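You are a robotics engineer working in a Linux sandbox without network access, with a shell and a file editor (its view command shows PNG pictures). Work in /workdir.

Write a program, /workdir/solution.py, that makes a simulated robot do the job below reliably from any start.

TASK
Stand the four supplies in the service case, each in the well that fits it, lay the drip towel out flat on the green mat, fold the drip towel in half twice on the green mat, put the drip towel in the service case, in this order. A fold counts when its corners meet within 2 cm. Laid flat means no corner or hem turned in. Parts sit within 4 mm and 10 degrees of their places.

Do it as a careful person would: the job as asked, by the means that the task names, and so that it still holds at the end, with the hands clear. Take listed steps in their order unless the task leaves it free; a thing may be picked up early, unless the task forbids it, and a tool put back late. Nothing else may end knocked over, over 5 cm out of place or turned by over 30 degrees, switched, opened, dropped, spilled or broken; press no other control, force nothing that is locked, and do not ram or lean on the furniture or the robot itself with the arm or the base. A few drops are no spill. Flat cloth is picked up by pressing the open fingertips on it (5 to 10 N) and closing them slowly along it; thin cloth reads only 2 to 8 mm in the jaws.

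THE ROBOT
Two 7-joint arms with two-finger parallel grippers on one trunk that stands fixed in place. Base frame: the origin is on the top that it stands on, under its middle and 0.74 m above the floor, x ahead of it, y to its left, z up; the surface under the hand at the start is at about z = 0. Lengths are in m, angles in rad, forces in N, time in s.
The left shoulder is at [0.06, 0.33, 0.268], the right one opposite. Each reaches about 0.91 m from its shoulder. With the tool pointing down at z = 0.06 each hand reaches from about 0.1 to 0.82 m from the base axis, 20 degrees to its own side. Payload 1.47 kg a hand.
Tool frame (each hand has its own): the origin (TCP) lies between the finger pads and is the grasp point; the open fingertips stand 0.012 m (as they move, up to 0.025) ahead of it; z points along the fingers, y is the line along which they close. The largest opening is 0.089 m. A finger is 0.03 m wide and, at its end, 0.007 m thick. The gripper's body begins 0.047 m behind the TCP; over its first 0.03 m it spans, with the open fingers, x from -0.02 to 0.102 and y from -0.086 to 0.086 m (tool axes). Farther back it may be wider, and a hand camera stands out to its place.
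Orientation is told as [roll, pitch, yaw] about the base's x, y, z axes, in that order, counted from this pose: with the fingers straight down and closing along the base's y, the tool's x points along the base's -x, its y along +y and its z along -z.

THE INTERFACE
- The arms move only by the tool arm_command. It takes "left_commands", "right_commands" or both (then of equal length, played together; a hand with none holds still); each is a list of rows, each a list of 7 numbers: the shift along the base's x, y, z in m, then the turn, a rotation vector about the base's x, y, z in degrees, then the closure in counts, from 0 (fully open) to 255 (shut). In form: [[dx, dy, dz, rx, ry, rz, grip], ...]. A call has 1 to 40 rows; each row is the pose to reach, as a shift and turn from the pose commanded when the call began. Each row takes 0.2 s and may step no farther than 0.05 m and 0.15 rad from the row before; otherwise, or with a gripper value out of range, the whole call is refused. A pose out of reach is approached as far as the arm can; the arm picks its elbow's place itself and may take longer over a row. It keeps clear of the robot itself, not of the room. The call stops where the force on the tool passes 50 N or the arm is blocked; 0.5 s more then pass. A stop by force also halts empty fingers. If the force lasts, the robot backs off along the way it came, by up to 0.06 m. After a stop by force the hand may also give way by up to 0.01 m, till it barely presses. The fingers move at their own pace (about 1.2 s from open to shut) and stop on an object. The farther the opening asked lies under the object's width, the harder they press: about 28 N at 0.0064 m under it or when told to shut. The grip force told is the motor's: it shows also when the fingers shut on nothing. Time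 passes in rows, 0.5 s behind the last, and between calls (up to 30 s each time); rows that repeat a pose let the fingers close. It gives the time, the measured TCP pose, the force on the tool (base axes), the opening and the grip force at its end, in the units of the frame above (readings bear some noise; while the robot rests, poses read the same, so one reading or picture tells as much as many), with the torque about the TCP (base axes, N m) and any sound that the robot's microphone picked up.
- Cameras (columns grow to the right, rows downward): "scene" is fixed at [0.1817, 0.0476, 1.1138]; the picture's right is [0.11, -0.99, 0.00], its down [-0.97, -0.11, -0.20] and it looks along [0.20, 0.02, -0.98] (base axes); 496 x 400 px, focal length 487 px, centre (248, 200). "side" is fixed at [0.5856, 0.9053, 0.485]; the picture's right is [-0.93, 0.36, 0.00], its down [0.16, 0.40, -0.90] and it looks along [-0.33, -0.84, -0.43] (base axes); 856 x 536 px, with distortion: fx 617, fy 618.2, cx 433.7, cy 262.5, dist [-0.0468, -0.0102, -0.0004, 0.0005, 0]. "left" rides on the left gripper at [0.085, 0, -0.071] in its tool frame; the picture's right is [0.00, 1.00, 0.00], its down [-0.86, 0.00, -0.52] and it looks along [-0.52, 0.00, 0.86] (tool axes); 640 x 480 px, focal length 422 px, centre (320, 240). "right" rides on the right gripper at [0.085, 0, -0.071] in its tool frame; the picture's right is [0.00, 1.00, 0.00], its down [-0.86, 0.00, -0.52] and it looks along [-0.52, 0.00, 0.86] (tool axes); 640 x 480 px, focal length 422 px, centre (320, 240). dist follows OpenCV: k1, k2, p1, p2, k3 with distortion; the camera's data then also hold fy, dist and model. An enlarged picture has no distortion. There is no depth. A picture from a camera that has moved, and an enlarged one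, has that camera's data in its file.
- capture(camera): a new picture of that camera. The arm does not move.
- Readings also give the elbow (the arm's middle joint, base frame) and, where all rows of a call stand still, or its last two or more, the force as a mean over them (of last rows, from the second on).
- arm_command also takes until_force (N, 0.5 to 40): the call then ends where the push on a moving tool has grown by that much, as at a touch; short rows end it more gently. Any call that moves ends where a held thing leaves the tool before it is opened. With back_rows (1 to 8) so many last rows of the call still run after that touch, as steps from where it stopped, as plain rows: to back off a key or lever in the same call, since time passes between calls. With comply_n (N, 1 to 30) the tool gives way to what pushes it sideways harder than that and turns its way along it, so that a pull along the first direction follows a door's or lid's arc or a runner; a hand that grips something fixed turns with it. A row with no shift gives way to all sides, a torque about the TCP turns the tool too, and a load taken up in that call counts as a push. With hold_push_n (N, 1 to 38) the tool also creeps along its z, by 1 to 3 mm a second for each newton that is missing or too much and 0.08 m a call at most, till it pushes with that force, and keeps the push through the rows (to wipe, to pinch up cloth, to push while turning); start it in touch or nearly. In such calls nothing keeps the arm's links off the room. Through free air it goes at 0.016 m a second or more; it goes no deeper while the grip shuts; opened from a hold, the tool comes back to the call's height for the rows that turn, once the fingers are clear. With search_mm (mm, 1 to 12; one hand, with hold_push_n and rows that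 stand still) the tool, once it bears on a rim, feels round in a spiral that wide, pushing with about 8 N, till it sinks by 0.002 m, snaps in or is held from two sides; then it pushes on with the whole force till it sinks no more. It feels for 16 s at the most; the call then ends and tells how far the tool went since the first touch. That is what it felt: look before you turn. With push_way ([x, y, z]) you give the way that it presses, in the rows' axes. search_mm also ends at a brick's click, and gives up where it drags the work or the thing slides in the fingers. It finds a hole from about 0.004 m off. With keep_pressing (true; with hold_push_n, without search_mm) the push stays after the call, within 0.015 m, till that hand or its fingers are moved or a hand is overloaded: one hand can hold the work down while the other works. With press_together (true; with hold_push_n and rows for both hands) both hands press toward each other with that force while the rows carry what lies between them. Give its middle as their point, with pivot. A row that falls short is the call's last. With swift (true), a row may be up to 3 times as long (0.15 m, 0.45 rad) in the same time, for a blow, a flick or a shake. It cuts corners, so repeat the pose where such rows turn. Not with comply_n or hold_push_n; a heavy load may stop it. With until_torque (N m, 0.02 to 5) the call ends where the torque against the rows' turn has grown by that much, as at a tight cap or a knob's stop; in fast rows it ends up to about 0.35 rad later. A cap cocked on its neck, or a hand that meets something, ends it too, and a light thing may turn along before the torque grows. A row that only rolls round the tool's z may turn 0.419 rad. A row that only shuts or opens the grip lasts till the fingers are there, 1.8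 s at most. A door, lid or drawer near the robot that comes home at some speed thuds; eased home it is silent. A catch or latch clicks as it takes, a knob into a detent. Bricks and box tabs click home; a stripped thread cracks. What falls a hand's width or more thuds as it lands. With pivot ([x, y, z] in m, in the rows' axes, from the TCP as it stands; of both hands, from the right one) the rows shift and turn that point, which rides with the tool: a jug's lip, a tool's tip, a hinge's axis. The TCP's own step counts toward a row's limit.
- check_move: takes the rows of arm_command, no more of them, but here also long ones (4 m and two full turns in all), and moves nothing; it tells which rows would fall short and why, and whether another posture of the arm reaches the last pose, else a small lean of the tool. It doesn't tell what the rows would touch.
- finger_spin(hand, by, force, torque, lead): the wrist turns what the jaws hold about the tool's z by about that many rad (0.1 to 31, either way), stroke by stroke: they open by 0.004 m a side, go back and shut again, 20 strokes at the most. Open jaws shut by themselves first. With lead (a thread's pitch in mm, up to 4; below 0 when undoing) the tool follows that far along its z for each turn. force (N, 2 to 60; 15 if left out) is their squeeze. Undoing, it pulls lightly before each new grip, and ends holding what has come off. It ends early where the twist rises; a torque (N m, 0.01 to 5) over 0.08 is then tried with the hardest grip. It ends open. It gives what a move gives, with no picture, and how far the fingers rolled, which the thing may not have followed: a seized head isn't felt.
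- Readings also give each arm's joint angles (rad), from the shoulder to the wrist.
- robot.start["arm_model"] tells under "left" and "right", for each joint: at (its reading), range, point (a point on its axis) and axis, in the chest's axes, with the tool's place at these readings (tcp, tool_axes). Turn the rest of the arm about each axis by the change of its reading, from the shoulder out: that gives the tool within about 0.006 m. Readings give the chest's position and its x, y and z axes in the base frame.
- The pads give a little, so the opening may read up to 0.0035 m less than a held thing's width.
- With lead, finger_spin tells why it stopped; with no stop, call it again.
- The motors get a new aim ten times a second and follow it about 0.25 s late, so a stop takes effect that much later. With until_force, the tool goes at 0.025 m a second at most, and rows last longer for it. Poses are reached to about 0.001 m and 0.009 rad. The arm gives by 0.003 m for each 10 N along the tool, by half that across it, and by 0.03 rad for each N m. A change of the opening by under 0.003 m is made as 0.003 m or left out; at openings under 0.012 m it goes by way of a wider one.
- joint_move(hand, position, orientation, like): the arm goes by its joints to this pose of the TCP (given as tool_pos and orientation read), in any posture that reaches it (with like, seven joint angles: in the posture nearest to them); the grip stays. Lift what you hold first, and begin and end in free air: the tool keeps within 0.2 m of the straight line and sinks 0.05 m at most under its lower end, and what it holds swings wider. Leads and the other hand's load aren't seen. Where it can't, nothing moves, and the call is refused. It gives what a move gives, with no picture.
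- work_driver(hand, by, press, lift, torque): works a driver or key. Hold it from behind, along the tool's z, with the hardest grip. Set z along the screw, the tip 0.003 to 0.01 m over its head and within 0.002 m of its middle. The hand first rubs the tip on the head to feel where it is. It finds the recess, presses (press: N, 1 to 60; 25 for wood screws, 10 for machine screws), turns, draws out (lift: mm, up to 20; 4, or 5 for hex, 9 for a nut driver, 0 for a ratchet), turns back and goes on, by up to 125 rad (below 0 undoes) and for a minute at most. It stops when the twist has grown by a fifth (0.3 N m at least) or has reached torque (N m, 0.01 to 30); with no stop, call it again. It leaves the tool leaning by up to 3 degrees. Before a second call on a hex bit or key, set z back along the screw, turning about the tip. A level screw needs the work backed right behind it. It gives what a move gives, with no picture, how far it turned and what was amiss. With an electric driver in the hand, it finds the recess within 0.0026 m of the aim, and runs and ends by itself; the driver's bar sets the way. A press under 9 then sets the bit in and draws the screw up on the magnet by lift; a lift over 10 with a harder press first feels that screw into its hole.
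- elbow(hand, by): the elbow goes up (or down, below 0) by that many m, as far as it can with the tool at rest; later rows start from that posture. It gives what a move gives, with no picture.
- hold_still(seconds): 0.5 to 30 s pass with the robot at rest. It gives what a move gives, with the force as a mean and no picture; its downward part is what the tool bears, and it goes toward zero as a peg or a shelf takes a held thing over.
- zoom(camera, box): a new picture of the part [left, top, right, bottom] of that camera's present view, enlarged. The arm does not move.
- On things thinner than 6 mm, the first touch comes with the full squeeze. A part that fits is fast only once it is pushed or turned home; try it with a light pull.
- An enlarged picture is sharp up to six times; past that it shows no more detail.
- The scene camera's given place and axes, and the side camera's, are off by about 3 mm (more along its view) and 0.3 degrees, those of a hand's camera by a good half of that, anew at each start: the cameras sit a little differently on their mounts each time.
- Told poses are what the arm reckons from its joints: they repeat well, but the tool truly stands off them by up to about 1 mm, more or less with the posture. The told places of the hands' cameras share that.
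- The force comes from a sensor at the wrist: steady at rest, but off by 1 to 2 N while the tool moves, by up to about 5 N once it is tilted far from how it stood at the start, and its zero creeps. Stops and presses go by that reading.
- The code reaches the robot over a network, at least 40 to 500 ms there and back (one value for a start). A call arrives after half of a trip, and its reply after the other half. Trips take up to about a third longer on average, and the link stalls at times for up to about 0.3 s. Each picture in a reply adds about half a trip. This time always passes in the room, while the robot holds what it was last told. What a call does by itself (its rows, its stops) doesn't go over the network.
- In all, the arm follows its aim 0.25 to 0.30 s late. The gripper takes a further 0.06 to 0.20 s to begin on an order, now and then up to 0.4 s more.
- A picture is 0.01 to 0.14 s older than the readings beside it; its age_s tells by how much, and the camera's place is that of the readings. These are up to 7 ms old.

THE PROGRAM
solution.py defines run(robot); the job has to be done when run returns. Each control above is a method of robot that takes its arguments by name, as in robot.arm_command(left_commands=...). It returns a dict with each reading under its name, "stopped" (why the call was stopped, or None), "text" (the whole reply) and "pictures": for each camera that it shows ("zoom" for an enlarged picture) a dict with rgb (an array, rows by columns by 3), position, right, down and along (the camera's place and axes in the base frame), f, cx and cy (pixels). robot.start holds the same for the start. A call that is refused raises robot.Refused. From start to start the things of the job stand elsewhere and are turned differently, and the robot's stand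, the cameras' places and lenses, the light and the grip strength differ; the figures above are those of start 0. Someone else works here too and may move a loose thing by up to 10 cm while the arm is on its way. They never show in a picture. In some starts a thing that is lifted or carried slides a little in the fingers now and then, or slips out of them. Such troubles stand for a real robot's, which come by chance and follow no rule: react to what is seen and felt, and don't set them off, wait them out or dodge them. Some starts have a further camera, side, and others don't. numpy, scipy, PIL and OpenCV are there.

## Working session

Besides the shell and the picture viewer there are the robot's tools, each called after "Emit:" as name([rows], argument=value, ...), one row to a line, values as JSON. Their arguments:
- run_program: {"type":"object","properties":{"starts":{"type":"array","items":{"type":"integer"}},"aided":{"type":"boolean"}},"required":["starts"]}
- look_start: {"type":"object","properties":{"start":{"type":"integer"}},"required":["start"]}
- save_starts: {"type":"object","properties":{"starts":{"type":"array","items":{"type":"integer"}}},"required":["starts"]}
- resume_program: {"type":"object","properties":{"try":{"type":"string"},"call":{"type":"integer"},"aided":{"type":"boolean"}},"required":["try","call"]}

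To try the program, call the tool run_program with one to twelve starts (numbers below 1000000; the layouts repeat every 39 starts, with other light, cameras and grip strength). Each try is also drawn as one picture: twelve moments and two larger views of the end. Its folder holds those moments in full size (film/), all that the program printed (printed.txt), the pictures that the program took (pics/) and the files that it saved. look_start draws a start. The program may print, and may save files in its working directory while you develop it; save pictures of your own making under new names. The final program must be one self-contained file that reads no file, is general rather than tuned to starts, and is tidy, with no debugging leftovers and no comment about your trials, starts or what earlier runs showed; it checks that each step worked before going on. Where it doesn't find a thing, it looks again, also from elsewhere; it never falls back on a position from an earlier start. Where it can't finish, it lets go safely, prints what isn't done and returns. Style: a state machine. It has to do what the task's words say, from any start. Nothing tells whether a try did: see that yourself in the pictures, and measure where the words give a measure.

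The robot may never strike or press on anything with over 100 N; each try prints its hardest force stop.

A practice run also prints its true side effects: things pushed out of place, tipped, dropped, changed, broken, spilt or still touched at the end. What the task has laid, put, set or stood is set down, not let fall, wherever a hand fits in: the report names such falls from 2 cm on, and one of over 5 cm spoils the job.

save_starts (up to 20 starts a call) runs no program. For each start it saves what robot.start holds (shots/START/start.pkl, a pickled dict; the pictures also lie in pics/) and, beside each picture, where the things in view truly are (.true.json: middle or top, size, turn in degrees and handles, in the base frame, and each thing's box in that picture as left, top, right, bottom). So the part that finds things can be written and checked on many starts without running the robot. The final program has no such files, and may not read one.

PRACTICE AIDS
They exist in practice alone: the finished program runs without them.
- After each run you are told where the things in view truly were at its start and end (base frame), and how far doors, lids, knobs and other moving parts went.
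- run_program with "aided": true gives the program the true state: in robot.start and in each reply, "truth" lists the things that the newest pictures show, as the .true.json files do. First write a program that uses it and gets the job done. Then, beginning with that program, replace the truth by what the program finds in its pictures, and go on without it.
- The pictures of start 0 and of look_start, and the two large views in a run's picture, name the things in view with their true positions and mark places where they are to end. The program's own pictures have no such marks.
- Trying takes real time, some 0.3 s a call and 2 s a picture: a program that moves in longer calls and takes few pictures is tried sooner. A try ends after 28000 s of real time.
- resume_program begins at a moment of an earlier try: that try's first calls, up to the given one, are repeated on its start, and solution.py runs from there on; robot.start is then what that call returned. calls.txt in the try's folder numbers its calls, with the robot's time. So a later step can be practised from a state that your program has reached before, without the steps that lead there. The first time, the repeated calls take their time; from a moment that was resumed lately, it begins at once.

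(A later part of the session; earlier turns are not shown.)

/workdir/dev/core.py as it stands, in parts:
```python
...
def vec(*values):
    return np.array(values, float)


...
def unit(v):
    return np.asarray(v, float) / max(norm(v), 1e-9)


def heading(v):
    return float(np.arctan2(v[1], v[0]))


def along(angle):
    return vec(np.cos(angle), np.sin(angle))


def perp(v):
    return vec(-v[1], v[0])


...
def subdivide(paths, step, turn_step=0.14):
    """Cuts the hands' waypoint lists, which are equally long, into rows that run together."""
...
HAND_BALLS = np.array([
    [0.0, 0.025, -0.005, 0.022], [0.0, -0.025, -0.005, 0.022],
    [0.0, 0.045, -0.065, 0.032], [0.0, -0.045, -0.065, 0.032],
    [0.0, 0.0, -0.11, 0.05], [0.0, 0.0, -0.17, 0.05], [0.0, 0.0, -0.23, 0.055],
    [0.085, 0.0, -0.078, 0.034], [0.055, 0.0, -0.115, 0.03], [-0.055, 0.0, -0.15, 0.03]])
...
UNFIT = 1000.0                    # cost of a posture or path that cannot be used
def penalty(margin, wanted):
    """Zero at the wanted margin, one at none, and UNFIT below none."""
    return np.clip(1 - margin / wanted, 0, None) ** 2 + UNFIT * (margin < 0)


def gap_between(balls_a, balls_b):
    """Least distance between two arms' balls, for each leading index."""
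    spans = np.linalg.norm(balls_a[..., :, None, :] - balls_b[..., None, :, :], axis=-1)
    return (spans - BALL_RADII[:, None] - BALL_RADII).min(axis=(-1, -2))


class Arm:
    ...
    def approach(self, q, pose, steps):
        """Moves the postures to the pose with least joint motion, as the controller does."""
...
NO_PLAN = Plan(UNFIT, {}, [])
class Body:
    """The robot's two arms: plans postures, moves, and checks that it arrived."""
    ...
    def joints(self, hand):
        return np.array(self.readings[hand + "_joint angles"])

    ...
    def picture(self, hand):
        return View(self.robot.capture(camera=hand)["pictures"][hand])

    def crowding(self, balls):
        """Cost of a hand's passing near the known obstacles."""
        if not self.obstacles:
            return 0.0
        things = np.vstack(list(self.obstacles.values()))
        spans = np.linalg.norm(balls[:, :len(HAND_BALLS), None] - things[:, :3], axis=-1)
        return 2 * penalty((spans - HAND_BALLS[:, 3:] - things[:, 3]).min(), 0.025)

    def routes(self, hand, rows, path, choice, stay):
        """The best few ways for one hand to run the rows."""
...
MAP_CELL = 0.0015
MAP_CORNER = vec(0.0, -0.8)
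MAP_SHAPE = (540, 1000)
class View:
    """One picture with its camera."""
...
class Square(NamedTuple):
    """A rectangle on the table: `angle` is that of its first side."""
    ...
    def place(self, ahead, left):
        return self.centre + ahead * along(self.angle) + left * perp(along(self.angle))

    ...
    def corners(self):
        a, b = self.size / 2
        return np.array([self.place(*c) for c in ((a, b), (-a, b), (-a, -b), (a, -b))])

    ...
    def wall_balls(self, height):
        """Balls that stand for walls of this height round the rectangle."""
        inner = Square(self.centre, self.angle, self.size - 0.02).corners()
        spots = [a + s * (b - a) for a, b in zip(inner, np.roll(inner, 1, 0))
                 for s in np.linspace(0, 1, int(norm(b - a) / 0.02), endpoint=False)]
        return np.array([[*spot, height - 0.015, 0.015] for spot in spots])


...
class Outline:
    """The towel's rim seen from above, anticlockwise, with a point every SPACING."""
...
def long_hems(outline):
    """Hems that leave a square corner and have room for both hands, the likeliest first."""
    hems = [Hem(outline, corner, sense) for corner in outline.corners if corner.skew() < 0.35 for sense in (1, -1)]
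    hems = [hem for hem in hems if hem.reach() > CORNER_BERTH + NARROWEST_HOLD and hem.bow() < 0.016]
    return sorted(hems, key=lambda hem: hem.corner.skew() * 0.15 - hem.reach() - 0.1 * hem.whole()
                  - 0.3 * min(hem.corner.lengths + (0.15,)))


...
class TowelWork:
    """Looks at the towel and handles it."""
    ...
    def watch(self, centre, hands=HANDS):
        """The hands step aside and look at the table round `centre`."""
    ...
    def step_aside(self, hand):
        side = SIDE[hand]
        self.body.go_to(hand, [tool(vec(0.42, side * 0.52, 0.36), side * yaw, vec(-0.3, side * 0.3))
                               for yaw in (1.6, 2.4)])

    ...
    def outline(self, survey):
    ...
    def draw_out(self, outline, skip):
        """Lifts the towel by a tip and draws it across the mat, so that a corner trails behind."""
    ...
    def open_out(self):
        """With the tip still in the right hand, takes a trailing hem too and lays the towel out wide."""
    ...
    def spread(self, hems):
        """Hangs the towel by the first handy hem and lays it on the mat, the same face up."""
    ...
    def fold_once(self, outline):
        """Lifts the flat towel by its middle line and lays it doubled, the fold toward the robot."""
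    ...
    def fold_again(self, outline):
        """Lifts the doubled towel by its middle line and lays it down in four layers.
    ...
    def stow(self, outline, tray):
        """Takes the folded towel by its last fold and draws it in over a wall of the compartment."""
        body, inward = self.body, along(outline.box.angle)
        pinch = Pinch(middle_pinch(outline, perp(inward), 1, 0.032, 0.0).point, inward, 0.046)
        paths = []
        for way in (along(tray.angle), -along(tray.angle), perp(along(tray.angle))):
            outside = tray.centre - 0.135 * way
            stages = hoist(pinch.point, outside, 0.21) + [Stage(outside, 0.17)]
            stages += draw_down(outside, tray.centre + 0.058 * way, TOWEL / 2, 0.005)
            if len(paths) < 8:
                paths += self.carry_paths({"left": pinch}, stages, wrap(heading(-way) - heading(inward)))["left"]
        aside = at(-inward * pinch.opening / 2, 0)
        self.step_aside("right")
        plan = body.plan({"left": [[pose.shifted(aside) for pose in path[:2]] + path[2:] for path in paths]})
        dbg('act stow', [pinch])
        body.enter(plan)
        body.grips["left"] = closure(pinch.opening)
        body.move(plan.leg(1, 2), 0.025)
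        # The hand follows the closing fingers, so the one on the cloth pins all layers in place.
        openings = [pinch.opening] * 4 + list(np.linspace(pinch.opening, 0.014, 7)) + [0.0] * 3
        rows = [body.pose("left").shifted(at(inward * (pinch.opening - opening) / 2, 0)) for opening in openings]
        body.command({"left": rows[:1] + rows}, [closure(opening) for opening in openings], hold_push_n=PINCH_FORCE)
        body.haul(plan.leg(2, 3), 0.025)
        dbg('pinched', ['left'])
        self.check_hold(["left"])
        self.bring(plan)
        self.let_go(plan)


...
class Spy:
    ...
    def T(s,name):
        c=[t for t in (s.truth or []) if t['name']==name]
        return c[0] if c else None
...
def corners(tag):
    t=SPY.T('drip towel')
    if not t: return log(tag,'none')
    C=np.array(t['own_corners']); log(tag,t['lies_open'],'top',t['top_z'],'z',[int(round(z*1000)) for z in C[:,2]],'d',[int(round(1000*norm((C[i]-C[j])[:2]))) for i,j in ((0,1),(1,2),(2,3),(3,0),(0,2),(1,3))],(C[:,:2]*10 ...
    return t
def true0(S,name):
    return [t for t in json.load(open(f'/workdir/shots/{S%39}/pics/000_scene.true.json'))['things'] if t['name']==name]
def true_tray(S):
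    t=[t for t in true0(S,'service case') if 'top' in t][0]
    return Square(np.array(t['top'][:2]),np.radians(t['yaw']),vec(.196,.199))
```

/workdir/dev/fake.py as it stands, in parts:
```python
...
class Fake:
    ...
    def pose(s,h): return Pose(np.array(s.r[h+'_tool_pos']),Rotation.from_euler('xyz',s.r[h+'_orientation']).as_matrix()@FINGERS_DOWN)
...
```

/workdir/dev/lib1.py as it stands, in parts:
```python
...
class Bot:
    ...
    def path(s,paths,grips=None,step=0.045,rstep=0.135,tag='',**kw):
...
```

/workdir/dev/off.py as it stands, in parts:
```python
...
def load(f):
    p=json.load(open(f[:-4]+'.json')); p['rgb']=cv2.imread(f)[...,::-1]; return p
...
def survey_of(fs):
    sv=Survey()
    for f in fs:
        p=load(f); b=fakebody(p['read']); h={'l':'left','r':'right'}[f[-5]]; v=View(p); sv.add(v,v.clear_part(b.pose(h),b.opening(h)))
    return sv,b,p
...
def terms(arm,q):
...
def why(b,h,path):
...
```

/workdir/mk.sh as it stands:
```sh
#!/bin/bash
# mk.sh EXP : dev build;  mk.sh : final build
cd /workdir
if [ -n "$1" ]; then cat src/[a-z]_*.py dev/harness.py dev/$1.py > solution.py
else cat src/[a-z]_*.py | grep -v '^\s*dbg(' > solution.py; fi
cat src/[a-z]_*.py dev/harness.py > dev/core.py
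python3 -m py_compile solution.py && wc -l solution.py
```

```bash
cd /workdir && cat > dev/t3.py <<'E'
from fake import *
import sys
core.dbg=lambda *a:None
for S in map(int,sys.argv[1:]):
    d=f'/workdir/runs/009_start{S}/'
    try: fs=sorted(glob.glob(d+'x*_watch_?.png'))
    except: continue
    R=Fake(S); b=Body(R); w=TowelWork(b); R.verbose=len(sys.argv)==2
    t=true0(S,'green mat')[0]; w.mat=Square(np.array(t['top'][:2]),0.0,vec(.42,.42))
    t=[t for t in true0(S,'service case') if 'centre' in t][0]
    b.obstacles['case']=Square(np.array(t['centre'][:2]),np.radians(t['yaw']),vec(.204,.256)).wall_balls(0.03)
    sv=survey_of(fs[2:4])[0]; o=w.outline(sv)[0]
    b.picture=lambda h:sv.views[0][0]
    w.watch(w.mat.place(0,-0.25))
    t0=time.time()
    try:
        w.draw_out(o,0); print(S,'draw ok',time.time()-t0)
        # synthetic kite
        hold=b.pose('right').p[:2]; way=unit(w.mat.place(0,0.09)-hold); n=perp(way)
        pts=np.array([hold-0.04*way,hold+0.2*way+0.12*n,hold+0.38*way,hold+0.2*way-0.12*n]); pts[1]=pts[2]-0.15*way+0.15*n; pts[3]=pts[2]-0.15*way-0.15*n
        blob=np.zeros(MAP_SHAPE,np.uint8); cv2.fillPoly(blob,[((pts-MAP_CORNER)/MAP_CELL)[:,::-1].astype(np.int32)],1)
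        w.outline=lambda s:(Outline(blob),True)
        t0=time.time(); w.open_out(); print('open ok',time.time()-t0)
        def sq(c,a,b_):
            blob=np.zeros(MAP_SHAPE,np.uint8); cv2.fillPoly(blob,[((Square(c,0.03,vec(a,b_)).corners()-MAP_CORNER)/MAP_CELL)[:,::-1].astype(np.int32)],1); return Outline(blob)
        w.watch(w.mat.centre); t0=time.time(); print('spread',w.spread(long_hems(sq(w.mat.place(0.03,-0.05),.31,.31))),time.time()-t0)
        w.watch(w.mat.centre); t0=time.time(); w.fold_once(sq(w.mat.place(0.02,-0.02),.31,.31)); print('f1',time.time()-t0)
        w.watch(w.mat.centre); t0=time.time(); w.fold_again(sq(w.mat.place(0.01,-0.02),.155,.31)); print('f2',time.time()-t0)
        w.watch(w.mat.centre); t0=time.time(); w.stow(sq(w.mat.place(0.05,0.0),.155,.155),true_tray(S)); print('stow',time.time()-t0,R.t,R.calls)
    except Setback as e: print(S,'SETBACK',e,traceback.format_exc().split('\n')[-8:-3])
E
cd dev && ls ../runs | grep 009 | tr '\n' ' '; python3 t3.py 16
```

```text
009_start0 009_start1 009_start13 009_start16 009_start2 009_start20 009_start26 009_start3 009_start36 009_start4 009_start5 009_start6   joint left [0.394 0.015 0.394] [0.15 1.15 1.71]
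  joint right [ 0.393 -0.519  0.39 ] [-0.09  0.83 -1.64]
  joint left [0.42 0.52 0.36] [-0.3   0.3   1.55]
  joint right [ 0.315 -0.397  0.13 ] [ 0.   -0.25  2.33]
  cmd right 4 [ 0.315 -0.397  0.035] [ 0.   -0.25  2.33] 140.0 {}
  cmd right 6 [ 0.315 -0.397  0.035] [ 0.   -0.25  2.33] 255.0 {'hold_push_n': 7.0}
  cmd right 2 [ 0.315 -0.397  0.075] [ 0.   -0.25  2.33] 255.0 {}
  cmd right 15 [ 0.359 -0.075  0.43 ] [-0.24  0.21  3.09] 255.0 {}
  cmd right 25 [ 0.45  -0.455  0.038] [ 0.   -0.   -2.97] 255.0 {}
16 draw ok 1.130796194076538
  joint left [0.393 0.019 0.39 ] [0.09 0.83 1.64]
  joint left [ 0.515 -0.189  0.13 ] [0.   0.   2.53]
  cmd left 4 [ 0.515 -0.189  0.031] [0.   0.   2.53] 129.0 {}
  cmd left 6 [ 0.515 -0.189  0.031] [0.   0.   2.53] 255.0 {'hold_push_n': 7.0}
  cmd left 2 [ 0.515 -0.189  0.075] [0.   0.   2.53] 255.0 {}
  cmd left 14 [ 0.295 -0.036  0.31 ] [0.   0.   2.72] 255.0 {}
  cmd right 14 [ 0.282 -0.309  0.31 ] [-0.11 -0.38 -2.76] 255.0 {}
  cmd left 20 [0.57  0.002 0.033] [0.   0.   2.77] 255.0 {}
  cmd right 20 [ 0.57  -0.272  0.033] [ 0.    0.   -2.73] 255.0 {}
  cmd left 1 [0.57  0.002 0.033] [0.   0.   2.77] 169.0 {}
  cmd right 1 [ 0.57  -0.272  0.033] [ 0.    0.   -2.73] 169.0 {}
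  cmd left 4 [0.57  0.002 0.13 ] [0.   0.   2.77] 169.0 {}
  cmd right 4 [ 0.57  -0.272  0.13 ] [ 0.    0.   -2.73] 169.0 {}
open ok 0.864321231842041
  joint right [ 0.393 -0.269  0.39 ] [-0.09  0.83 -1.64]
  joint left [0.393 0.099 0.39 ] [0.09 0.83 1.64]
  cmd left 1 [0.393 0.099 0.39 ] [0.09 0.83 1.64] 0.0 {}
  cmd right 1 [ 0.393 -0.269  0.39 ] [-0.09  0.83 -1.64] 0.0 {}
  joint right [ 0.651 -0.298  0.276] [ 0.66  0.8  -1.96]
  joint right [ 0.26  -0.236  0.13 ] [ 0.   -0.06 -1.56]
  joint left [ 0.255 -0.043  0.13 ] [ 0.   -0.02 -1.57]
  cmd left 4 [ 0.255 -0.043  0.031] [-0.   -0.02 -1.57] 129.0 {}
  cmd right 4 [ 0.26  -0.236  0.032] [ 0.   -0.06 -1.56] 129.0 {}
  cmd left 6 [ 0.255 -0.043  0.031] [-0.   -0.02 -1.57] 255.0 {'hold_push_n': 7.0}
  cmd right 6 [ 0.26  -0.236  0.032] [ 0.   -0.06 -1.56] 255.0 {'hold_push_n': 7.0}
  cmd left 2 [ 0.255 -0.043  0.075] [ 0.   -0.02 -1.57] 255.0 {}
  cmd right 2 [ 0.26  -0.236  0.075] [ 0.   -0.06 -1.56] 255.0 {}
  cmd left 16 [ 0.64  -0.008  0.355] [ 0.59 -0.   -1.6 ] 255.0 {}
  cmd right 16 [ 0.64  -0.202  0.355] [ 0.59  0.03 -1.58] 255.0 {}
  cmd left 20 [ 0.25  -0.008  0.033] [ 0.   -0.02 -1.6 ] 255.0 {}
  cmd right 20 [ 0.25  -0.202  0.033] [-0.15 -0.09 -1.58] 255.0 {}
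  cmd left 1 [ 0.25  -0.008  0.033] [ 0.   -0.02 -1.6 ] 169.0 {}
  cmd right 1 [ 0.25  -0.202  0.033] [-0.15 -0.09 -1.58] 169.0 {}
  cmd left 4 [ 0.25  -0.008  0.13 ] [ 0.   -0.02 -1.6 ] 169.0 {}
  cmd right 4 [ 0.25  -0.202  0.13 ] [-0.15 -0.09 -1.58] 169.0 {}
spread True 3.195505142211914
  joint right [ 0.34  -0.299  0.19 ] [-0.2   0.28 -2.15]
  joint right [ 0.393 -0.269  0.39 ] [-0.09  0.83 -1.64]
  joint left [0.393 0.099 0.39 ] [0.09 0.83 1.64]
  cmd left 1 [0.393 0.099 0.39 ] [0.09 0.83 1.64] 0.0 {}
  cmd right 1 [ 0.393 -0.269  0.39 ] [-0.09  0.83 -1.64] 0.0 {}
  joint left [0.386 0.027 0.13 ] [0.  0.  1.6]
  joint right [ 0.393 -0.239  0.13 ] [0.   0.01 1.6 ]
  cmd left 4 [0.386 0.027 0.031] [-0.   0.   1.6] 157.0 {}
  cmd right 4 [ 0.393 -0.239  0.031] [-0.    0.01  1.6 ] 157.0 {}
  cmd left 6 [0.386 0.027 0.031] [-0.   0.   1.6] 255.0 {'hold_push_n': 7.0}
  cmd right 6 [ 0.393 -0.239  0.031] [-0.    0.01  1.6 ] 255.0 {'hold_push_n': 7.0}
  cmd left 2 [0.386 0.027 0.075] [-0.   0.   1.6] 255.0 {}
  cmd right 2 [ 0.393 -0.239  0.075] [-0.    0.01  1.6 ] 255.0 {}
  cmd left 14 [0.64  0.028 0.2  ] [-0.29  0.    1.57] 255.0 {}
  cmd right 14 [ 0.64  -0.238  0.2  ] [-0.29 -0.    1.57] 255.0 {}
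  cmd left 16 [0.31  0.028 0.033] [-0.   -0.    1.57] 255.0 {}
  cmd right 16 [ 0.31  -0.238  0.033] [0.13 0.05 1.57] 255.0 {}
  cmd left 1 [0.31  0.028 0.033] [-0.   -0.    1.57] 169.0 {}
  cmd right 1 [ 0.31  -0.238  0.033] [0.13 0.05 1.57] 169.0 {}
  cmd left 4 [0.31  0.028 0.13 ] [-0.    0.    1.57] 169.0 {}
  cmd right 4 [ 0.31  -0.238  0.13 ] [0.13 0.05 1.57] 169.0 {}
f1 1.058208703994751
  joint right [ 0.393 -0.269  0.39 ] [-0.09  0.83 -1.64]
  joint left [0.393 0.099 0.39 ] [0.09 0.83 1.64]
  cmd left 1 [0.393 0.099 0.39 ] [0.09 0.83 1.64] 0.0 {}
  cmd right 1 [ 0.393 -0.269  0.39 ] [-0.09  0.83 -1.64] 0.0 {}
  joint right [ 0.321 -0.107  0.13 ] [-0.   -0.25  0.03]
  joint left [0.567 0.201 0.394] [-0.07  0.27  2.67]
  joint left [ 0.437 -0.104  0.13 ] [ 0.   -0.25 -3.11]
  cmd right 4 [ 0.321 -0.107  0.035] [-0.   -0.25  0.03] 157.0 {}
  cmd right 6 [ 0.321 -0.107  0.035] [-0.   -0.25  0.03] 255.0 {'hold_push_n': 7.0}
  cmd right 2 [ 0.321 -0.107  0.075] [ 0.   -0.25  0.03] 255.0 {}
  cmd left 4 [ 0.437 -0.104  0.035] [ 0.   -0.25 -3.11] 111.0 {}
  cmd left 1 [ 0.437 -0.104  0.035] [ 0.   -0.25 -3.11] 255.0 {}
  cmd left 19 [ 0.64  -0.027  0.2  ] [ 0.3  -0.25 -1.61] 255.0 {}
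  cmd right 19 [ 0.64  -0.143  0.2  ] [-0.3  -0.25  1.61] 255.0 {}
  cmd left 15 [ 0.35  -0.027  0.033] [-0.   -0.25 -1.57] 255.0 {}
  cmd right 15 [ 0.35  -0.143  0.033] [-0.   -0.25  1.57] 255.0 {}
  cmd left 1 [ 0.35  -0.027  0.033] [-0.   -0.25 -1.57] 169.0 {}
  cmd right 1 [ 0.35  -0.143  0.033] [-0.   -0.25  1.57] 169.0 {}
  cmd left 4 [ 0.35  -0.027  0.13 ] [-0.   -0.25 -1.57] 169.0 {}
  cmd right 4 [ 0.35  -0.143  0.13 ] [-0.   -0.25  1.57] 169.0 {}
f2 0.93137526512146
  joint left [0.393 0.099 0.39 ] [0.09 0.83 1.64]
  joint right [ 0.393 -0.269  0.39 ] [-0.09  0.83 -1.64]
  cmd left 1 [0.393 0.099 0.39 ] [0.09 0.83 1.64] 0.0 {}
  cmd right 1 [ 0.393 -0.269  0.39 ] [-0.09  0.83 -1.64] 0.0 {}
  joint right [ 0.42 -0.52  0.36] [ 0.3   0.3  -1.55]
16 SETBACK no posture reaches the place ['                                           ~~~~~~^^^^^^^^^^^^^^^^^^^^^^^^^^^^^^^^^^^^^^^^^^^^^^^^^^', '  File "/workdir/dev/core.py", line 1025, in stow', '    body.enter(plan)', '    ~~~~~~~~~~^^^^^^', '  File "/workdir/dev/core.py", line 389, in enter']
```

```bash
cd /workdir/dev && cat > t4.py <<'E'
from fake import *
import sys
core.dbg=lambda *a:None
def sq(c,a,b_):
    blob=np.zeros(MAP_SHAPE,np.uint8); cv2.fillPoly(blob,[((Square(c,0.03,vec(a,b_)).corners()-MAP_CORNER)/MAP_CELL)[:,::-1].astype(np.int32)],1); return Outline(blob)
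for S in map(int,sys.argv[1:]):
    R=Fake(S); b=Body(R); w=TowelWork(b)
    t=true0(S,'green mat')[0]; w.mat=Square(np.array(t['top'][:2]),0.0,vec(.42,.42))
    t=[t for t in true0(S,'service case') if 'centre' in t][0]
    b.obstacles['case']=Square(np.array(t['centre'][:2]),np.radians(t['yaw']),vec(.204,.256)).wall_balls(0.03)
    b.picture=lambda h:View(R.start['pictures']['left'])
    w.watch(w.mat.centre)
    op=b.plan
    def plan(ch,*a,**k):
        P=op(ch,*a,**k)
        if P is NO_PLAN:
            for h in ch:
                for p in ch[h]:
                    rows=subdivide({h:p},0.06,0.2)[h]
                    print('   ',why(b,h,p), 'crowd',b.crowding(np.array([r.p+HAND_BALLS[:,:3]@r.R.T for r in rows])))
        return P
    b.plan=plan
    try: w.stow(sq(w.mat.place(0.05,0.0),.155,.155),true_tray(S)); print(S,'ok')
    except Setback as e: print(S,e,true_tray(S))
E
python3 t4.py 16; python3 - <<'E'
import sys; sys.path.insert(0,'/workdir/dev')
from core import *
for S in range(39):
    c=[t for t in true0(S,'service case') if 'centre' in t][0]; m=true0(S,'green mat')[0]; tr=true0(S,'brown supply tray')[0]; tt=[t for t in true0(S,'service case') if 'top' in t][0]
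    d=np.array(tt['top'][:2])-c['centre'][:2]
    print(S,'mat',m['top'][:2],'case',c['centre'][:2],c['yaw'],'tray dir',round(np.degrees(heading(d))),'brown',tr['centre'][:2],tr['yaw'])
E
```

```text
    row 22/25 at [0.331 0.298 0.038] {'q4max': 0.3} crowd 2003.0635822600138
    row 24/25 at [0.331 0.298 0.13 ] {'q5': 0.3} crowd 2003.0635822600138
    row 22/25 at [0.331 0.298 0.038] {} crowd 2002.9717199047732
    row 22/25 at [0.331 0.298 0.038] {'q4max': 0.2} crowd 2002.9717199047732
    row 18/25 at [0.331 0.291 0.107] {'q4max': 0.2} crowd 2003.3642750551028
    row 5/25 at [ 0.373 -0.087  0.19 ] {'q6': 0.6} crowd 2003.3642750551028
    row 16/25 at [0.331 0.375 0.17 ] {} crowd 2003.5701603204784
    row 5/25 at [ 0.373 -0.087  0.19 ] {'q6': 0.6} crowd 2003.5701603204784
16 no posture reaches the place Square(centre=array([0.331, 0.24 ]), angle=np.float64(1.5707963267948966), size=array([0.196, 0.199]))
0 mat [0.37, 0.015] case [0.318, 0.353] -75.0 tray dir 14 brown [0.548, 0.371] 104.0
1 mat [0.37, -0.185] case [0.297, 0.148] 117.0 tray dir -153 brown [0.557, 0.139] 99.0
2 mat [0.37, -0.035] case [0.29, 0.319] 76.0 tray dir 166 brown [0.552, 0.281] 96.0
3 mat [0.37, -0.035] case [0.355, 0.29] 90.0 tray dir 180 brown [0.543, 0.301] 87.0
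4 mat [0.37, 0.015] case [0.332, 0.338] -152.0 tray dir -63 brown [0.543, 0.338] 95.0
5 mat [0.37, 0.065] case [0.355, 0.39] 90.0 tray dir 180 brown [0.566, 0.409] 92.0
6 mat [0.37, 0.015] case [0.331, 0.337] 78.0 tray dir 168 brown [0.543, 0.338] 80.0
7 mat [0.37, 0.065] case [0.355, 0.39] 90.0 tray dir 180 brown [0.553, 0.409] 99.0
8 mat [0.37, 0.015] case [0.355, 0.34] 90.0 tray dir 180 brown [0.57, 0.346] 92.0
9 mat [0.37, -0.035] case [0.326, 0.342] -89.0 tray dir 0 brown [0.511, 0.32] 88.0
10 mat [0.37, -0.035] case [0.318, 0.259] -147.0 tray dir -58 brown [0.545, 0.272] 101.0Traceback (most recent call last):
  File "<stdin>", line 4, in <module>
IndexError: list index out of range
```

```bash
cd /workdir && python3 - <<'E'
s=open('dev/harness.py').read()
i=s.index('def true0')
s=s[:i]+'''def true0(S,name):
    import glob
    return [t for f in sorted(glob.glob(f'/workdir/shots/{S%39}/pics/000_*.true.json'))[::-1] for t in json.load(open(f))['things'] if t['name']==name]
def true_case(S):
    t=[t for t in true0(S,'service case') if 'centre' in t][0]
    return Square(np.array(t['centre'][:2]),np.radians(t['yaw']),vec(.204,.256))
def true_tray(S):
    c=true_case(S)
    return Square(c.place(0,0.024),c.angle,vec(.196,.199))
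'''
open('dev/harness.py','w').write(s)
s=open('src/e_towel.py').read()
s=s.replace("""        for way in (along(tray.angle), -along(tray.angle), perp(along(tray.angle))):
""","""        for way in (along(tray.angle), -along(tray.angle)):
""").replace("""            if len(paths) < 8:
                paths +=""","""            paths +=""").replace("""        self.step_aside("right")
        plan = body.plan({"left": [[""","""        self.step_aside("right")
        body.obstacles.pop("case", None)
        plan = body.plan({"left": [[""")
open('src/e_towel.py','w').write(s)
E
./mk.sh exp15; cd dev; python3 t4.py $(seq 0 38) 2>&1 | tail -60;  python3 - <<'E'
import sys; sys.path.insert(0,'/workdir/dev')
from core import *
for S in range(39):
    c=true_case(S); m=true0(S,'green mat')[0]; tr=true0(S,'brown supply tray')[0]
    print(S,'mat',m['top'][:2],'case',c.centre,round(np.degrees(c.angle)),'brown',tr['centre'][:2],tr['yaw'])
E
```

```text
1170 solution.py
0 ok
1 ok
2 ok
3 ok
4 ok
5 ok
6 ok
7 ok
8 ok
9 ok
10 ok
11 ok
12 ok
13 ok
14 ok
15 ok
16 ok
17 ok
18 ok
19 ok
20 ok
21 ok
22 ok
23 ok
24 ok
25 ok
26 ok
27 ok
28 ok
29 ok
30 ok
31 ok
32 ok
33 ok
34 ok
35 ok
36 ok
37 ok
38 ok
0 mat [0.37, 0.015] case [0.318 0.353] -75 brown [0.548, 0.371] 104.0
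1 mat [0.37, -0.185] case [0.297 0.148] 117 brown [0.557, 0.139] 99.0
2 mat [0.37, -0.035] case [0.29  0.319] 76 brown [0.552, 0.281] 96.0
3 mat [0.37, -0.035] case [0.355 0.29 ] 90 brown [0.543, 0.301] 87.0
4 mat [0.37, 0.015] case [0.332 0.338] -152 brown [0.543, 0.338] 95.0
5 mat [0.37, 0.065] case [0.355 0.39 ] 90 brown [0.566, 0.409] 92.0
6 mat [0.37, 0.015] case [0.331 0.337] 78 brown [0.543, 0.338] 80.0
7 mat [0.37, 0.065] case [0.355 0.39 ] 90 brown [0.553, 0.409] 99.0
8 mat [0.37, 0.015] case [0.355 0.34 ] 90 brown [0.57, 0.346] 92.0
9 mat [0.37, -0.035] case [0.326 0.342] -89 brown [0.511, 0.32] 88.0
10 mat [0.37, -0.035] case [0.318 0.259] -147 brown [0.545, 0.272] 101.0Traceback (most recent call last):
  File "<stdin>", line 4, in <module>
IndexError: list index out of range
```

```bash
cd /workdir/dev; python3 - <<'E'
import sys; sys.path.insert(0,'/workdir/dev')
from core import *
for S in range(11,39):
    c=true_case(S); m=true0(S,'green mat')[0]; tr=true0(S,'brown supply tray')
    print(S,'mat',m['top'][:2],'case',c.centre,round(np.degrees(c.angle)),'brown',tr and (tr[0]['centre'][:2],tr[0]['yaw']), 'side' in pickle.load(open(f'/workdir/shots/{S}/start.pkl','rb'))['pictures'])
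E
for s in 0 1 2 3 4 5 6 13 20 26 36; do python3 t3.py $s 99 2>&1 | tr '\n' ' ' | sed -E 's/([0-9]\.[0-9])[0-9]+/\1/g' | cut -c1-400; echo; done
```

```text
11 mat [0.37, 0.015] case [0.355 0.34 ] 90 brown [] True
12 mat [0.37, 0.015] case [0.316 0.322] 94 brown ([0.525, 0.324], 95.0) True
13 mat [0.37, -0.085] case [0.306 0.233] -42 brown ([0.518, 0.258], 92.0) True
14 mat [0.37, 0.015] case [0.342 0.387] -90 brown ([0.57, 0.339], 92.0) True
15 mat [0.37, 0.015] case [0.355 0.34 ] 90 brown ([0.546, 0.325], 98.0) True
16 mat [0.37, -0.085] case [0.355 0.24 ] 90 brown ([0.528, 0.27], 90.0) True
17 mat [0.37, -0.085] case [0.305 0.227] 133 brown ([0.533, 0.233], 88.0) True
18 mat [0.37, -0.085] case [0.288 0.231] 117 brown ([0.559, 0.244], 88.0) True
19 mat [0.37, 0.015] case [0.306 0.338] 88 brown ([0.526, 0.323], 84.0) True
20 mat [0.32, 0.065] case [0.305 0.39 ] 90 brown ([0.517, 0.417], 94.0) True
21 mat [0.37, 0.015] case [0.308 0.364] 92 brown ([0.51, 0.325], 93.0) True
22 mat [0.37, -0.035] case [0.355 0.29 ] 90 brown ([0.545, 0.284], 80.0) True
23 mat [0.37, 0.015] case [0.341 0.363] 86 brown ([0.543, 0.35], 102.0) True
24 mat [0.37, 0.015] case [0.309 0.315] 140 brown ([0.543, 0.341], 79.0) True
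25 mat [0.37, 0.015] case [0.286 0.319] 169 brown ([0.533, 0.328], 87.0) True
26 mat [0.37, -0.185] case [0.266 0.156] 101 brown ([0.507, 0.168], 90.0) True
27 mat [0.37, 0.015] case [0.302 0.322] -155 brown ([0.573, 0.373], 89.0) True
28 mat [0.37, 0.015] case [0.338 0.318] 124 brown ([0.554, 0.348], 88.0) True
29 mat [0.37, 0.065] case [0.321 0.397] -76 brown ([0.554, 0.418], 87.0) True
30 mat [0.37, 0.015] case [0.39  0.356] 177 brown ([0.576, 0.335], 90.0) True
31 mat [0.37, -0.085] case [0.29  0.266] 75 brown ([0.53, 0.265], 98.0) True
32 mat [0.37, -0.185] case [0.26  0.128] 69 brown ([0.547, 0.169], 96.0) True
33 mat [0.37, 0.065] case [0.285 0.353] 167 brown ([0.516, 0.371], 87.0) True
34 mat [0.37, 0.015] case [0.334 0.343] 75 brown [] True
35 mat [0.37, 0.015] case [0.317 0.314] -115 brown ([0.551, 0.37], 90.0) True
36 mat [0.37, 0.065] case [0.319 0.396] 84 brown ([0.541, 0.386], 106.0) True
37 mat [0.37, 0.015] case [0.335 0.317] 143 brown [] True
38 mat [0.32, 0.065] case [0.326 0.441] -90 brown ([0.504, 0.373], 90.0) True
0 draw ok 0.7 open ok 0.5 spread True 1.3 f1 0.9 0 SETBACK no posture reaches the place ['                                           ~~~~~~~~~~~~^^^^^^^^^^^^^^^^^^^^^^^^^^^^^^^^^^^^^^', '  File "/workdir/dev/core.py", line 999, in fold_again', '    body.enter(plan)', '    ~~~~~~~~~~^^^^^^', '  File "/workdir/dev/core.py", line 389, in enter'] Traceback (most recent call last):   File "/workdir/dev

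1 draw ok 0.7 open ok 0.7 spread True 1.1 f1 0.6 f2 0.6 stow 0.5 164.0 69 Traceback (most recent call last):   File "/workdir/dev/t3.py", line 8, in <module>     R=Fake(S); b=Body(R); w=TowelWork(b); R.verbose=len(sys.argv)==2   File "/workdir/dev/fake.py", line 7, in __init__     s.start=pickle.load(open(f'/workdir/shots/{S}/start.pkl','rb')); s.arms={h:Arm(h,s.start) for h in HANDS}             

2 draw ok 0.7 open ok 0.5 spread True 1.2 f1 0.6 2 SETBACK no posture reaches the place ['                                           ~~~~~~~~~~~~^^^^^^^^^^^^^^^^^^^^^^^^^^^^^^^^^^^^^^', '  File "/workdir/dev/core.py", line 999, in fold_again', '    body.enter(plan)', '    ~~~~~~~~~~^^^^^^', '  File "/workdir/dev/core.py", line 389, in enter'] Traceback (most recent call last):   File "/workdir/dev

3 draw ok 0.8 open ok 0.6 spread True 1.3 f1 0.6 3 SETBACK no posture reaches the place ['                                           ~~~~~~~~~~~~^^^^^^^^^^^^^^^^^^^^^^^^^^^^^^^^^^^^^^', '  File "/workdir/dev/core.py", line 999, in fold_again', '    body.enter(plan)', '    ~~~~~~~~~~^^^^^^', '  File "/workdir/dev/core.py", line 389, in enter'] Traceback (most recent call last):   File "/workdir/dev

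4 draw ok 0.7 open ok 0.5 spread True 1.4 f1 0.6 4 SETBACK no posture reaches the place ['                                           ~~~~~~~~~~~~^^^^^^^^^^^^^^^^^^^^^^^^^^^^^^^^^^^^^^', '  File "/workdir/dev/core.py", line 999, in fold_again', '    body.enter(plan)', '    ~~~~~~~~~~^^^^^^', '  File "/workdir/dev/core.py", line 389, in enter'] Traceback (most recent call last):   File "/workdir/dev

5 draw ok 0.7 open ok 0.5 spread True 2.1 f1 0.6 5 SETBACK no posture reaches the place ['                                           ~~~~~~~~~~~~^^^^^^^^^^^^^^^^^^^^^^^^^^^^^^^^^^^^^^', '  File "/workdir/dev/core.py", line 999, in fold_again', '    body.enter(plan)', '    ~~~~~~~~~~^^^^^^', '  File "/workdir/dev/core.py", line 389, in enter'] Traceback (most recent call last):   File "/workdir/dev

6 draw ok 0.9 6 SETBACK no hem trails behind the towel ['Traceback (most recent call last):', '  File "/workdir/dev/t3.py", line 23, in <module>', "    t0=time.time(); w.open_out(); print('open ok',time.time()-t0)", '                    ~~~~~~~~~~^^', '  File "/workdir/dev/core.py", line 956, in open_out'] Traceback (most recent call last):   File "/workdir/dev/t3.py", line 8, in <module>     R=Fa

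13 draw ok 0.9 13 SETBACK no hem trails behind the towel ['Traceback (most recent call last):', '  File "/workdir/dev/t3.py", line 23, in <module>', "    t0=time.time(); w.open_out(); print('open ok',time.time()-t0)", '                    ~~~~~~~~~~^^', '  File "/workdir/dev/core.py", line 956, in open_out'] Traceback (most recent call last):   File "/workdir/dev/t3.py", line 8, in <module>     R=

20 draw ok 1.2 20 SETBACK no hem trails behind the towel ['Traceback (most recent call last):', '  File "/workdir/dev/t3.py", line 23, in <module>', "    t0=time.time(); w.open_out(); print('open ok',time.time()-t0)", '                    ~~~~~~~~~~^^', '  File "/workdir/dev/core.py", line 956, in open_out'] Traceback (most recent call last):   File "/workdir/dev/t3.py", line 8, in <module>     R=

26 draw ok 1.4 26 SETBACK no hem trails behind the towel ['Traceback (most recent call last):', '  File "/workdir/dev/t3.py", line 23, in <module>', "    t0=time.time(); w.open_out(); print('open ok',time.time()-t0)", '                    ~~~~~~~~~~^^', '  File "/workdir/dev/core.py", line 956, in open_out'] Traceback (most recent call last):   File "/workdir/dev/t3.py", line 8, in <module>     R=

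36 draw ok 1.1 36 SETBACK no hem trails behind the towel ['Traceback (most recent call last):', '  File "/workdir/dev/t3.py", line 23, in <module>', "    t0=time.time(); w.open_out(); print('open ok',time.time()-t0)", '                    ~~~~~~~~~~^^', '  File "/workdir/dev/core.py", line 956, in open_out'] Traceback (most recent call last):   File "/workdir/dev/t3.py", line 8, in <module>     R=
```

```bash
cd /workdir/dev; cat >> fake.py <<'E'
def diagnose(b):
    op=b.plan
    def plan(ch,held=(),bias=0.0):
        P=op(ch,held,bias)
        if P is NO_PLAN:
            offered={(h,i):p for h in ch for i,p in enumerate(ch[h])}; rows=subdivide(offered,0.06,0.2); found={h:[] for h in ch}
            for (h,i),p in offered.items():
                rt=b.routes(h,rows[h,i],p,i,h in held); found[h]+=rt
                if not rt:
                    if h in held:
                        arm=b.arms[h]; q=b.joints(h)[None]
                        for k,pp in enumerate(rows[h,i]):
                            m,miss=arm.approach(q,pp,2); T=terms(arm,m); T['jerk']=penalty(0.7-np.abs(m-q).max(1),0.45); T['miss']=UNFIT*(miss>0.003); q=m
                            if sum(T.values())[0]>=UNFIT: print('    held',h,i,k,len(rows[h,i]),pp.p,{n:round(float(v[0]),1) for n,v in T.items() if v[0]>1}); break
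                    else: print('    ',h,i,why(b,h,p),'crowd',round(b.crowding(np.array([r.p+HAND_BALLS[:,:3]@r.R.T for r in rows[h,i]]))))
            print('   found',{h:len(v) for h,v in found.items()})
            if len(found)==2 and all(found.values()):
                G=[(gap_between(a.balls,c.balls).min(),gap_between(a.balls,c.balls).argmin(),a.choice,c.choice) for a,c in itertools.product(*found.values())]
                print('   best gap',max(G),'n ok',sum(g[0]>0 for g in G))
        return P
    b.plan=plan
E
sed -i 's/^    w.watch(w.mat.place(0,-0.25))/    diagnose(b); w.watch(w.mat.place(0,-0.25))/; s/R.verbose=len(sys.argv)==2/R.verbose=bool(os.environ.get("V"))/' t3.py; python3 t3.py 0 6 13 20 2>&1 | cut -c1-220
```

```text
0 draw ok 1.541794776916504
open ok 0.7909045219421387
     left 1 row 14/31 at [0.562 0.052 0.355] {'q7': 1002.4} crowd 0
     left 3 row 14/31 at [0.562 0.052 0.355] {'q7': 1002.4} crowd 0
   found {'left': 12, 'right': 24}
   best gap (np.float64(-0.03965177319690585), np.int64(5), 0, 2) n ok 0
spread True 4.382432222366333
f1 1.385632038116455
     right 1 row 15/27 at [ 0.64  -0.043  0.2  ] {'jerk': 0.5, 'miss': 1000.0} crowd 0
   found {'left': 12, 'right': 6}
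   best gap (np.float64(-0.005720655779004505), np.int64(12), 0, 0) n ok 0
   found {'left': 9, 'right': 12}
   best gap (np.float64(-0.004329423350092801), np.int64(14), 1, 1) n ok 0
0 SETBACK no posture reaches the place ['                                           ~~~~~~~~~~~~^^^^^^^^^^^^^^^^^^^^^^^^^^^^^^^^^^^^^^', '  File "/workdir/dev/core.py", line 999, in fold_again', '    body.enter(plan)', '
6 draw ok 1.3675484657287598
    held right 0 5 26 [ 0.45  -0.355  0.139] {'miss': 1000.0}
    held right 1 5 26 [ 0.45  -0.355  0.139] {'miss': 1000.0}
   found {'left': 24, 'right': 0}
    held right 0 5 29 [ 0.45  -0.355  0.139] {'miss': 1000.0}
    held right 1 5 29 [ 0.45  -0.355  0.139] {'miss': 1000.0}
   found {'left': 17, 'right': 0}
6 SETBACK no hem trails behind the towel ['Traceback (most recent call last):', '  File "/workdir/dev/t3.py", line 23, in <module>', "    t0=time.time(); w.open_out(); print('open ok',time.time()-t0)", '                 
13 draw ok 1.4468157291412354
    held right 0 28 29 [ 0.57  -0.272  0.13 ] {'q7': 1001.0}
    held right 1 28 29 [ 0.57  -0.272  0.13 ] {'q7': 1001.0}
   found {'left': 24, 'right': 0}
    held right 0 19 26 [ 0.455 -0.271  0.09 ] {'miss': 1000.0}
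    held right 1 21 26 [ 0.532 -0.271  0.063] {'q7': 1001.2}
   found {'left': 24, 'right': 0}
13 SETBACK no hem trails behind the towel ['Traceback (most recent call last):', '  File "/workdir/dev/t3.py", line 23, in <module>', "    t0=time.time(); w.open_out(); print('open ok',time.time()-t0)", '                
     right 0 row 13/32 at [ 0.305 -0.006  0.43 ] {'q6': 1001.0} crowd 0
     right 1 row 15/32 at [0.313 0.074 0.43 ] {'q6': 1001.2} crowd 0
     right 2 row 15/32 at [0.313 0.074 0.43 ] {'q6': 1001.2} crowd 0
     right 3 row 15/32 at [0.313 0.074 0.43 ] {'q6': 1001.2} crowd 0
     right 4 row 14/35 at [ 0.305 -0.006  0.43 ] {'q1': 1001.8, 'q6': 0.7} crowd 0
     right 5 row 13/35 at [ 0.303 -0.033  0.41 ] {'q5': 0.4, 'q6': 0.4, 'q7': 1001.1} crowd 0
     right 6 row 14/35 at [ 0.305 -0.006  0.43 ] {'q1': 1001.7, 'q6': 0.8} crowd 0
     right 7 row 13/35 at [ 0.303 -0.033  0.41 ] {'q5': 0.2, 'q6': 0.6, 'q7': 1001.5} crowd 0
   found {'right': 0}
20 draw ok 4.151355028152466
    held right 0 9 26 [ 0.339 -0.255  0.295] {'back': 1001.1}
    held right 1 11 26 [ 0.276 -0.201  0.31 ] {'back': 1001.1}
   found {'left': 24, 'right': 0}
    held right 0 9 29 [ 0.337 -0.251  0.295] {'back': 1001.1}
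    held right 1 13 29 [ 0.253 -0.177  0.31 ] {'back': 1001.2}
   found {'left': 24, 'right': 0}
20 SETBACK no hem trails behind the towel ['Traceback (most recent call last):', '  File "/workdir/dev/t3.py", line 23, in <module>', "    t0=time.time(); w.open_out(); print('open ok',time.time()-t0)", '                
```

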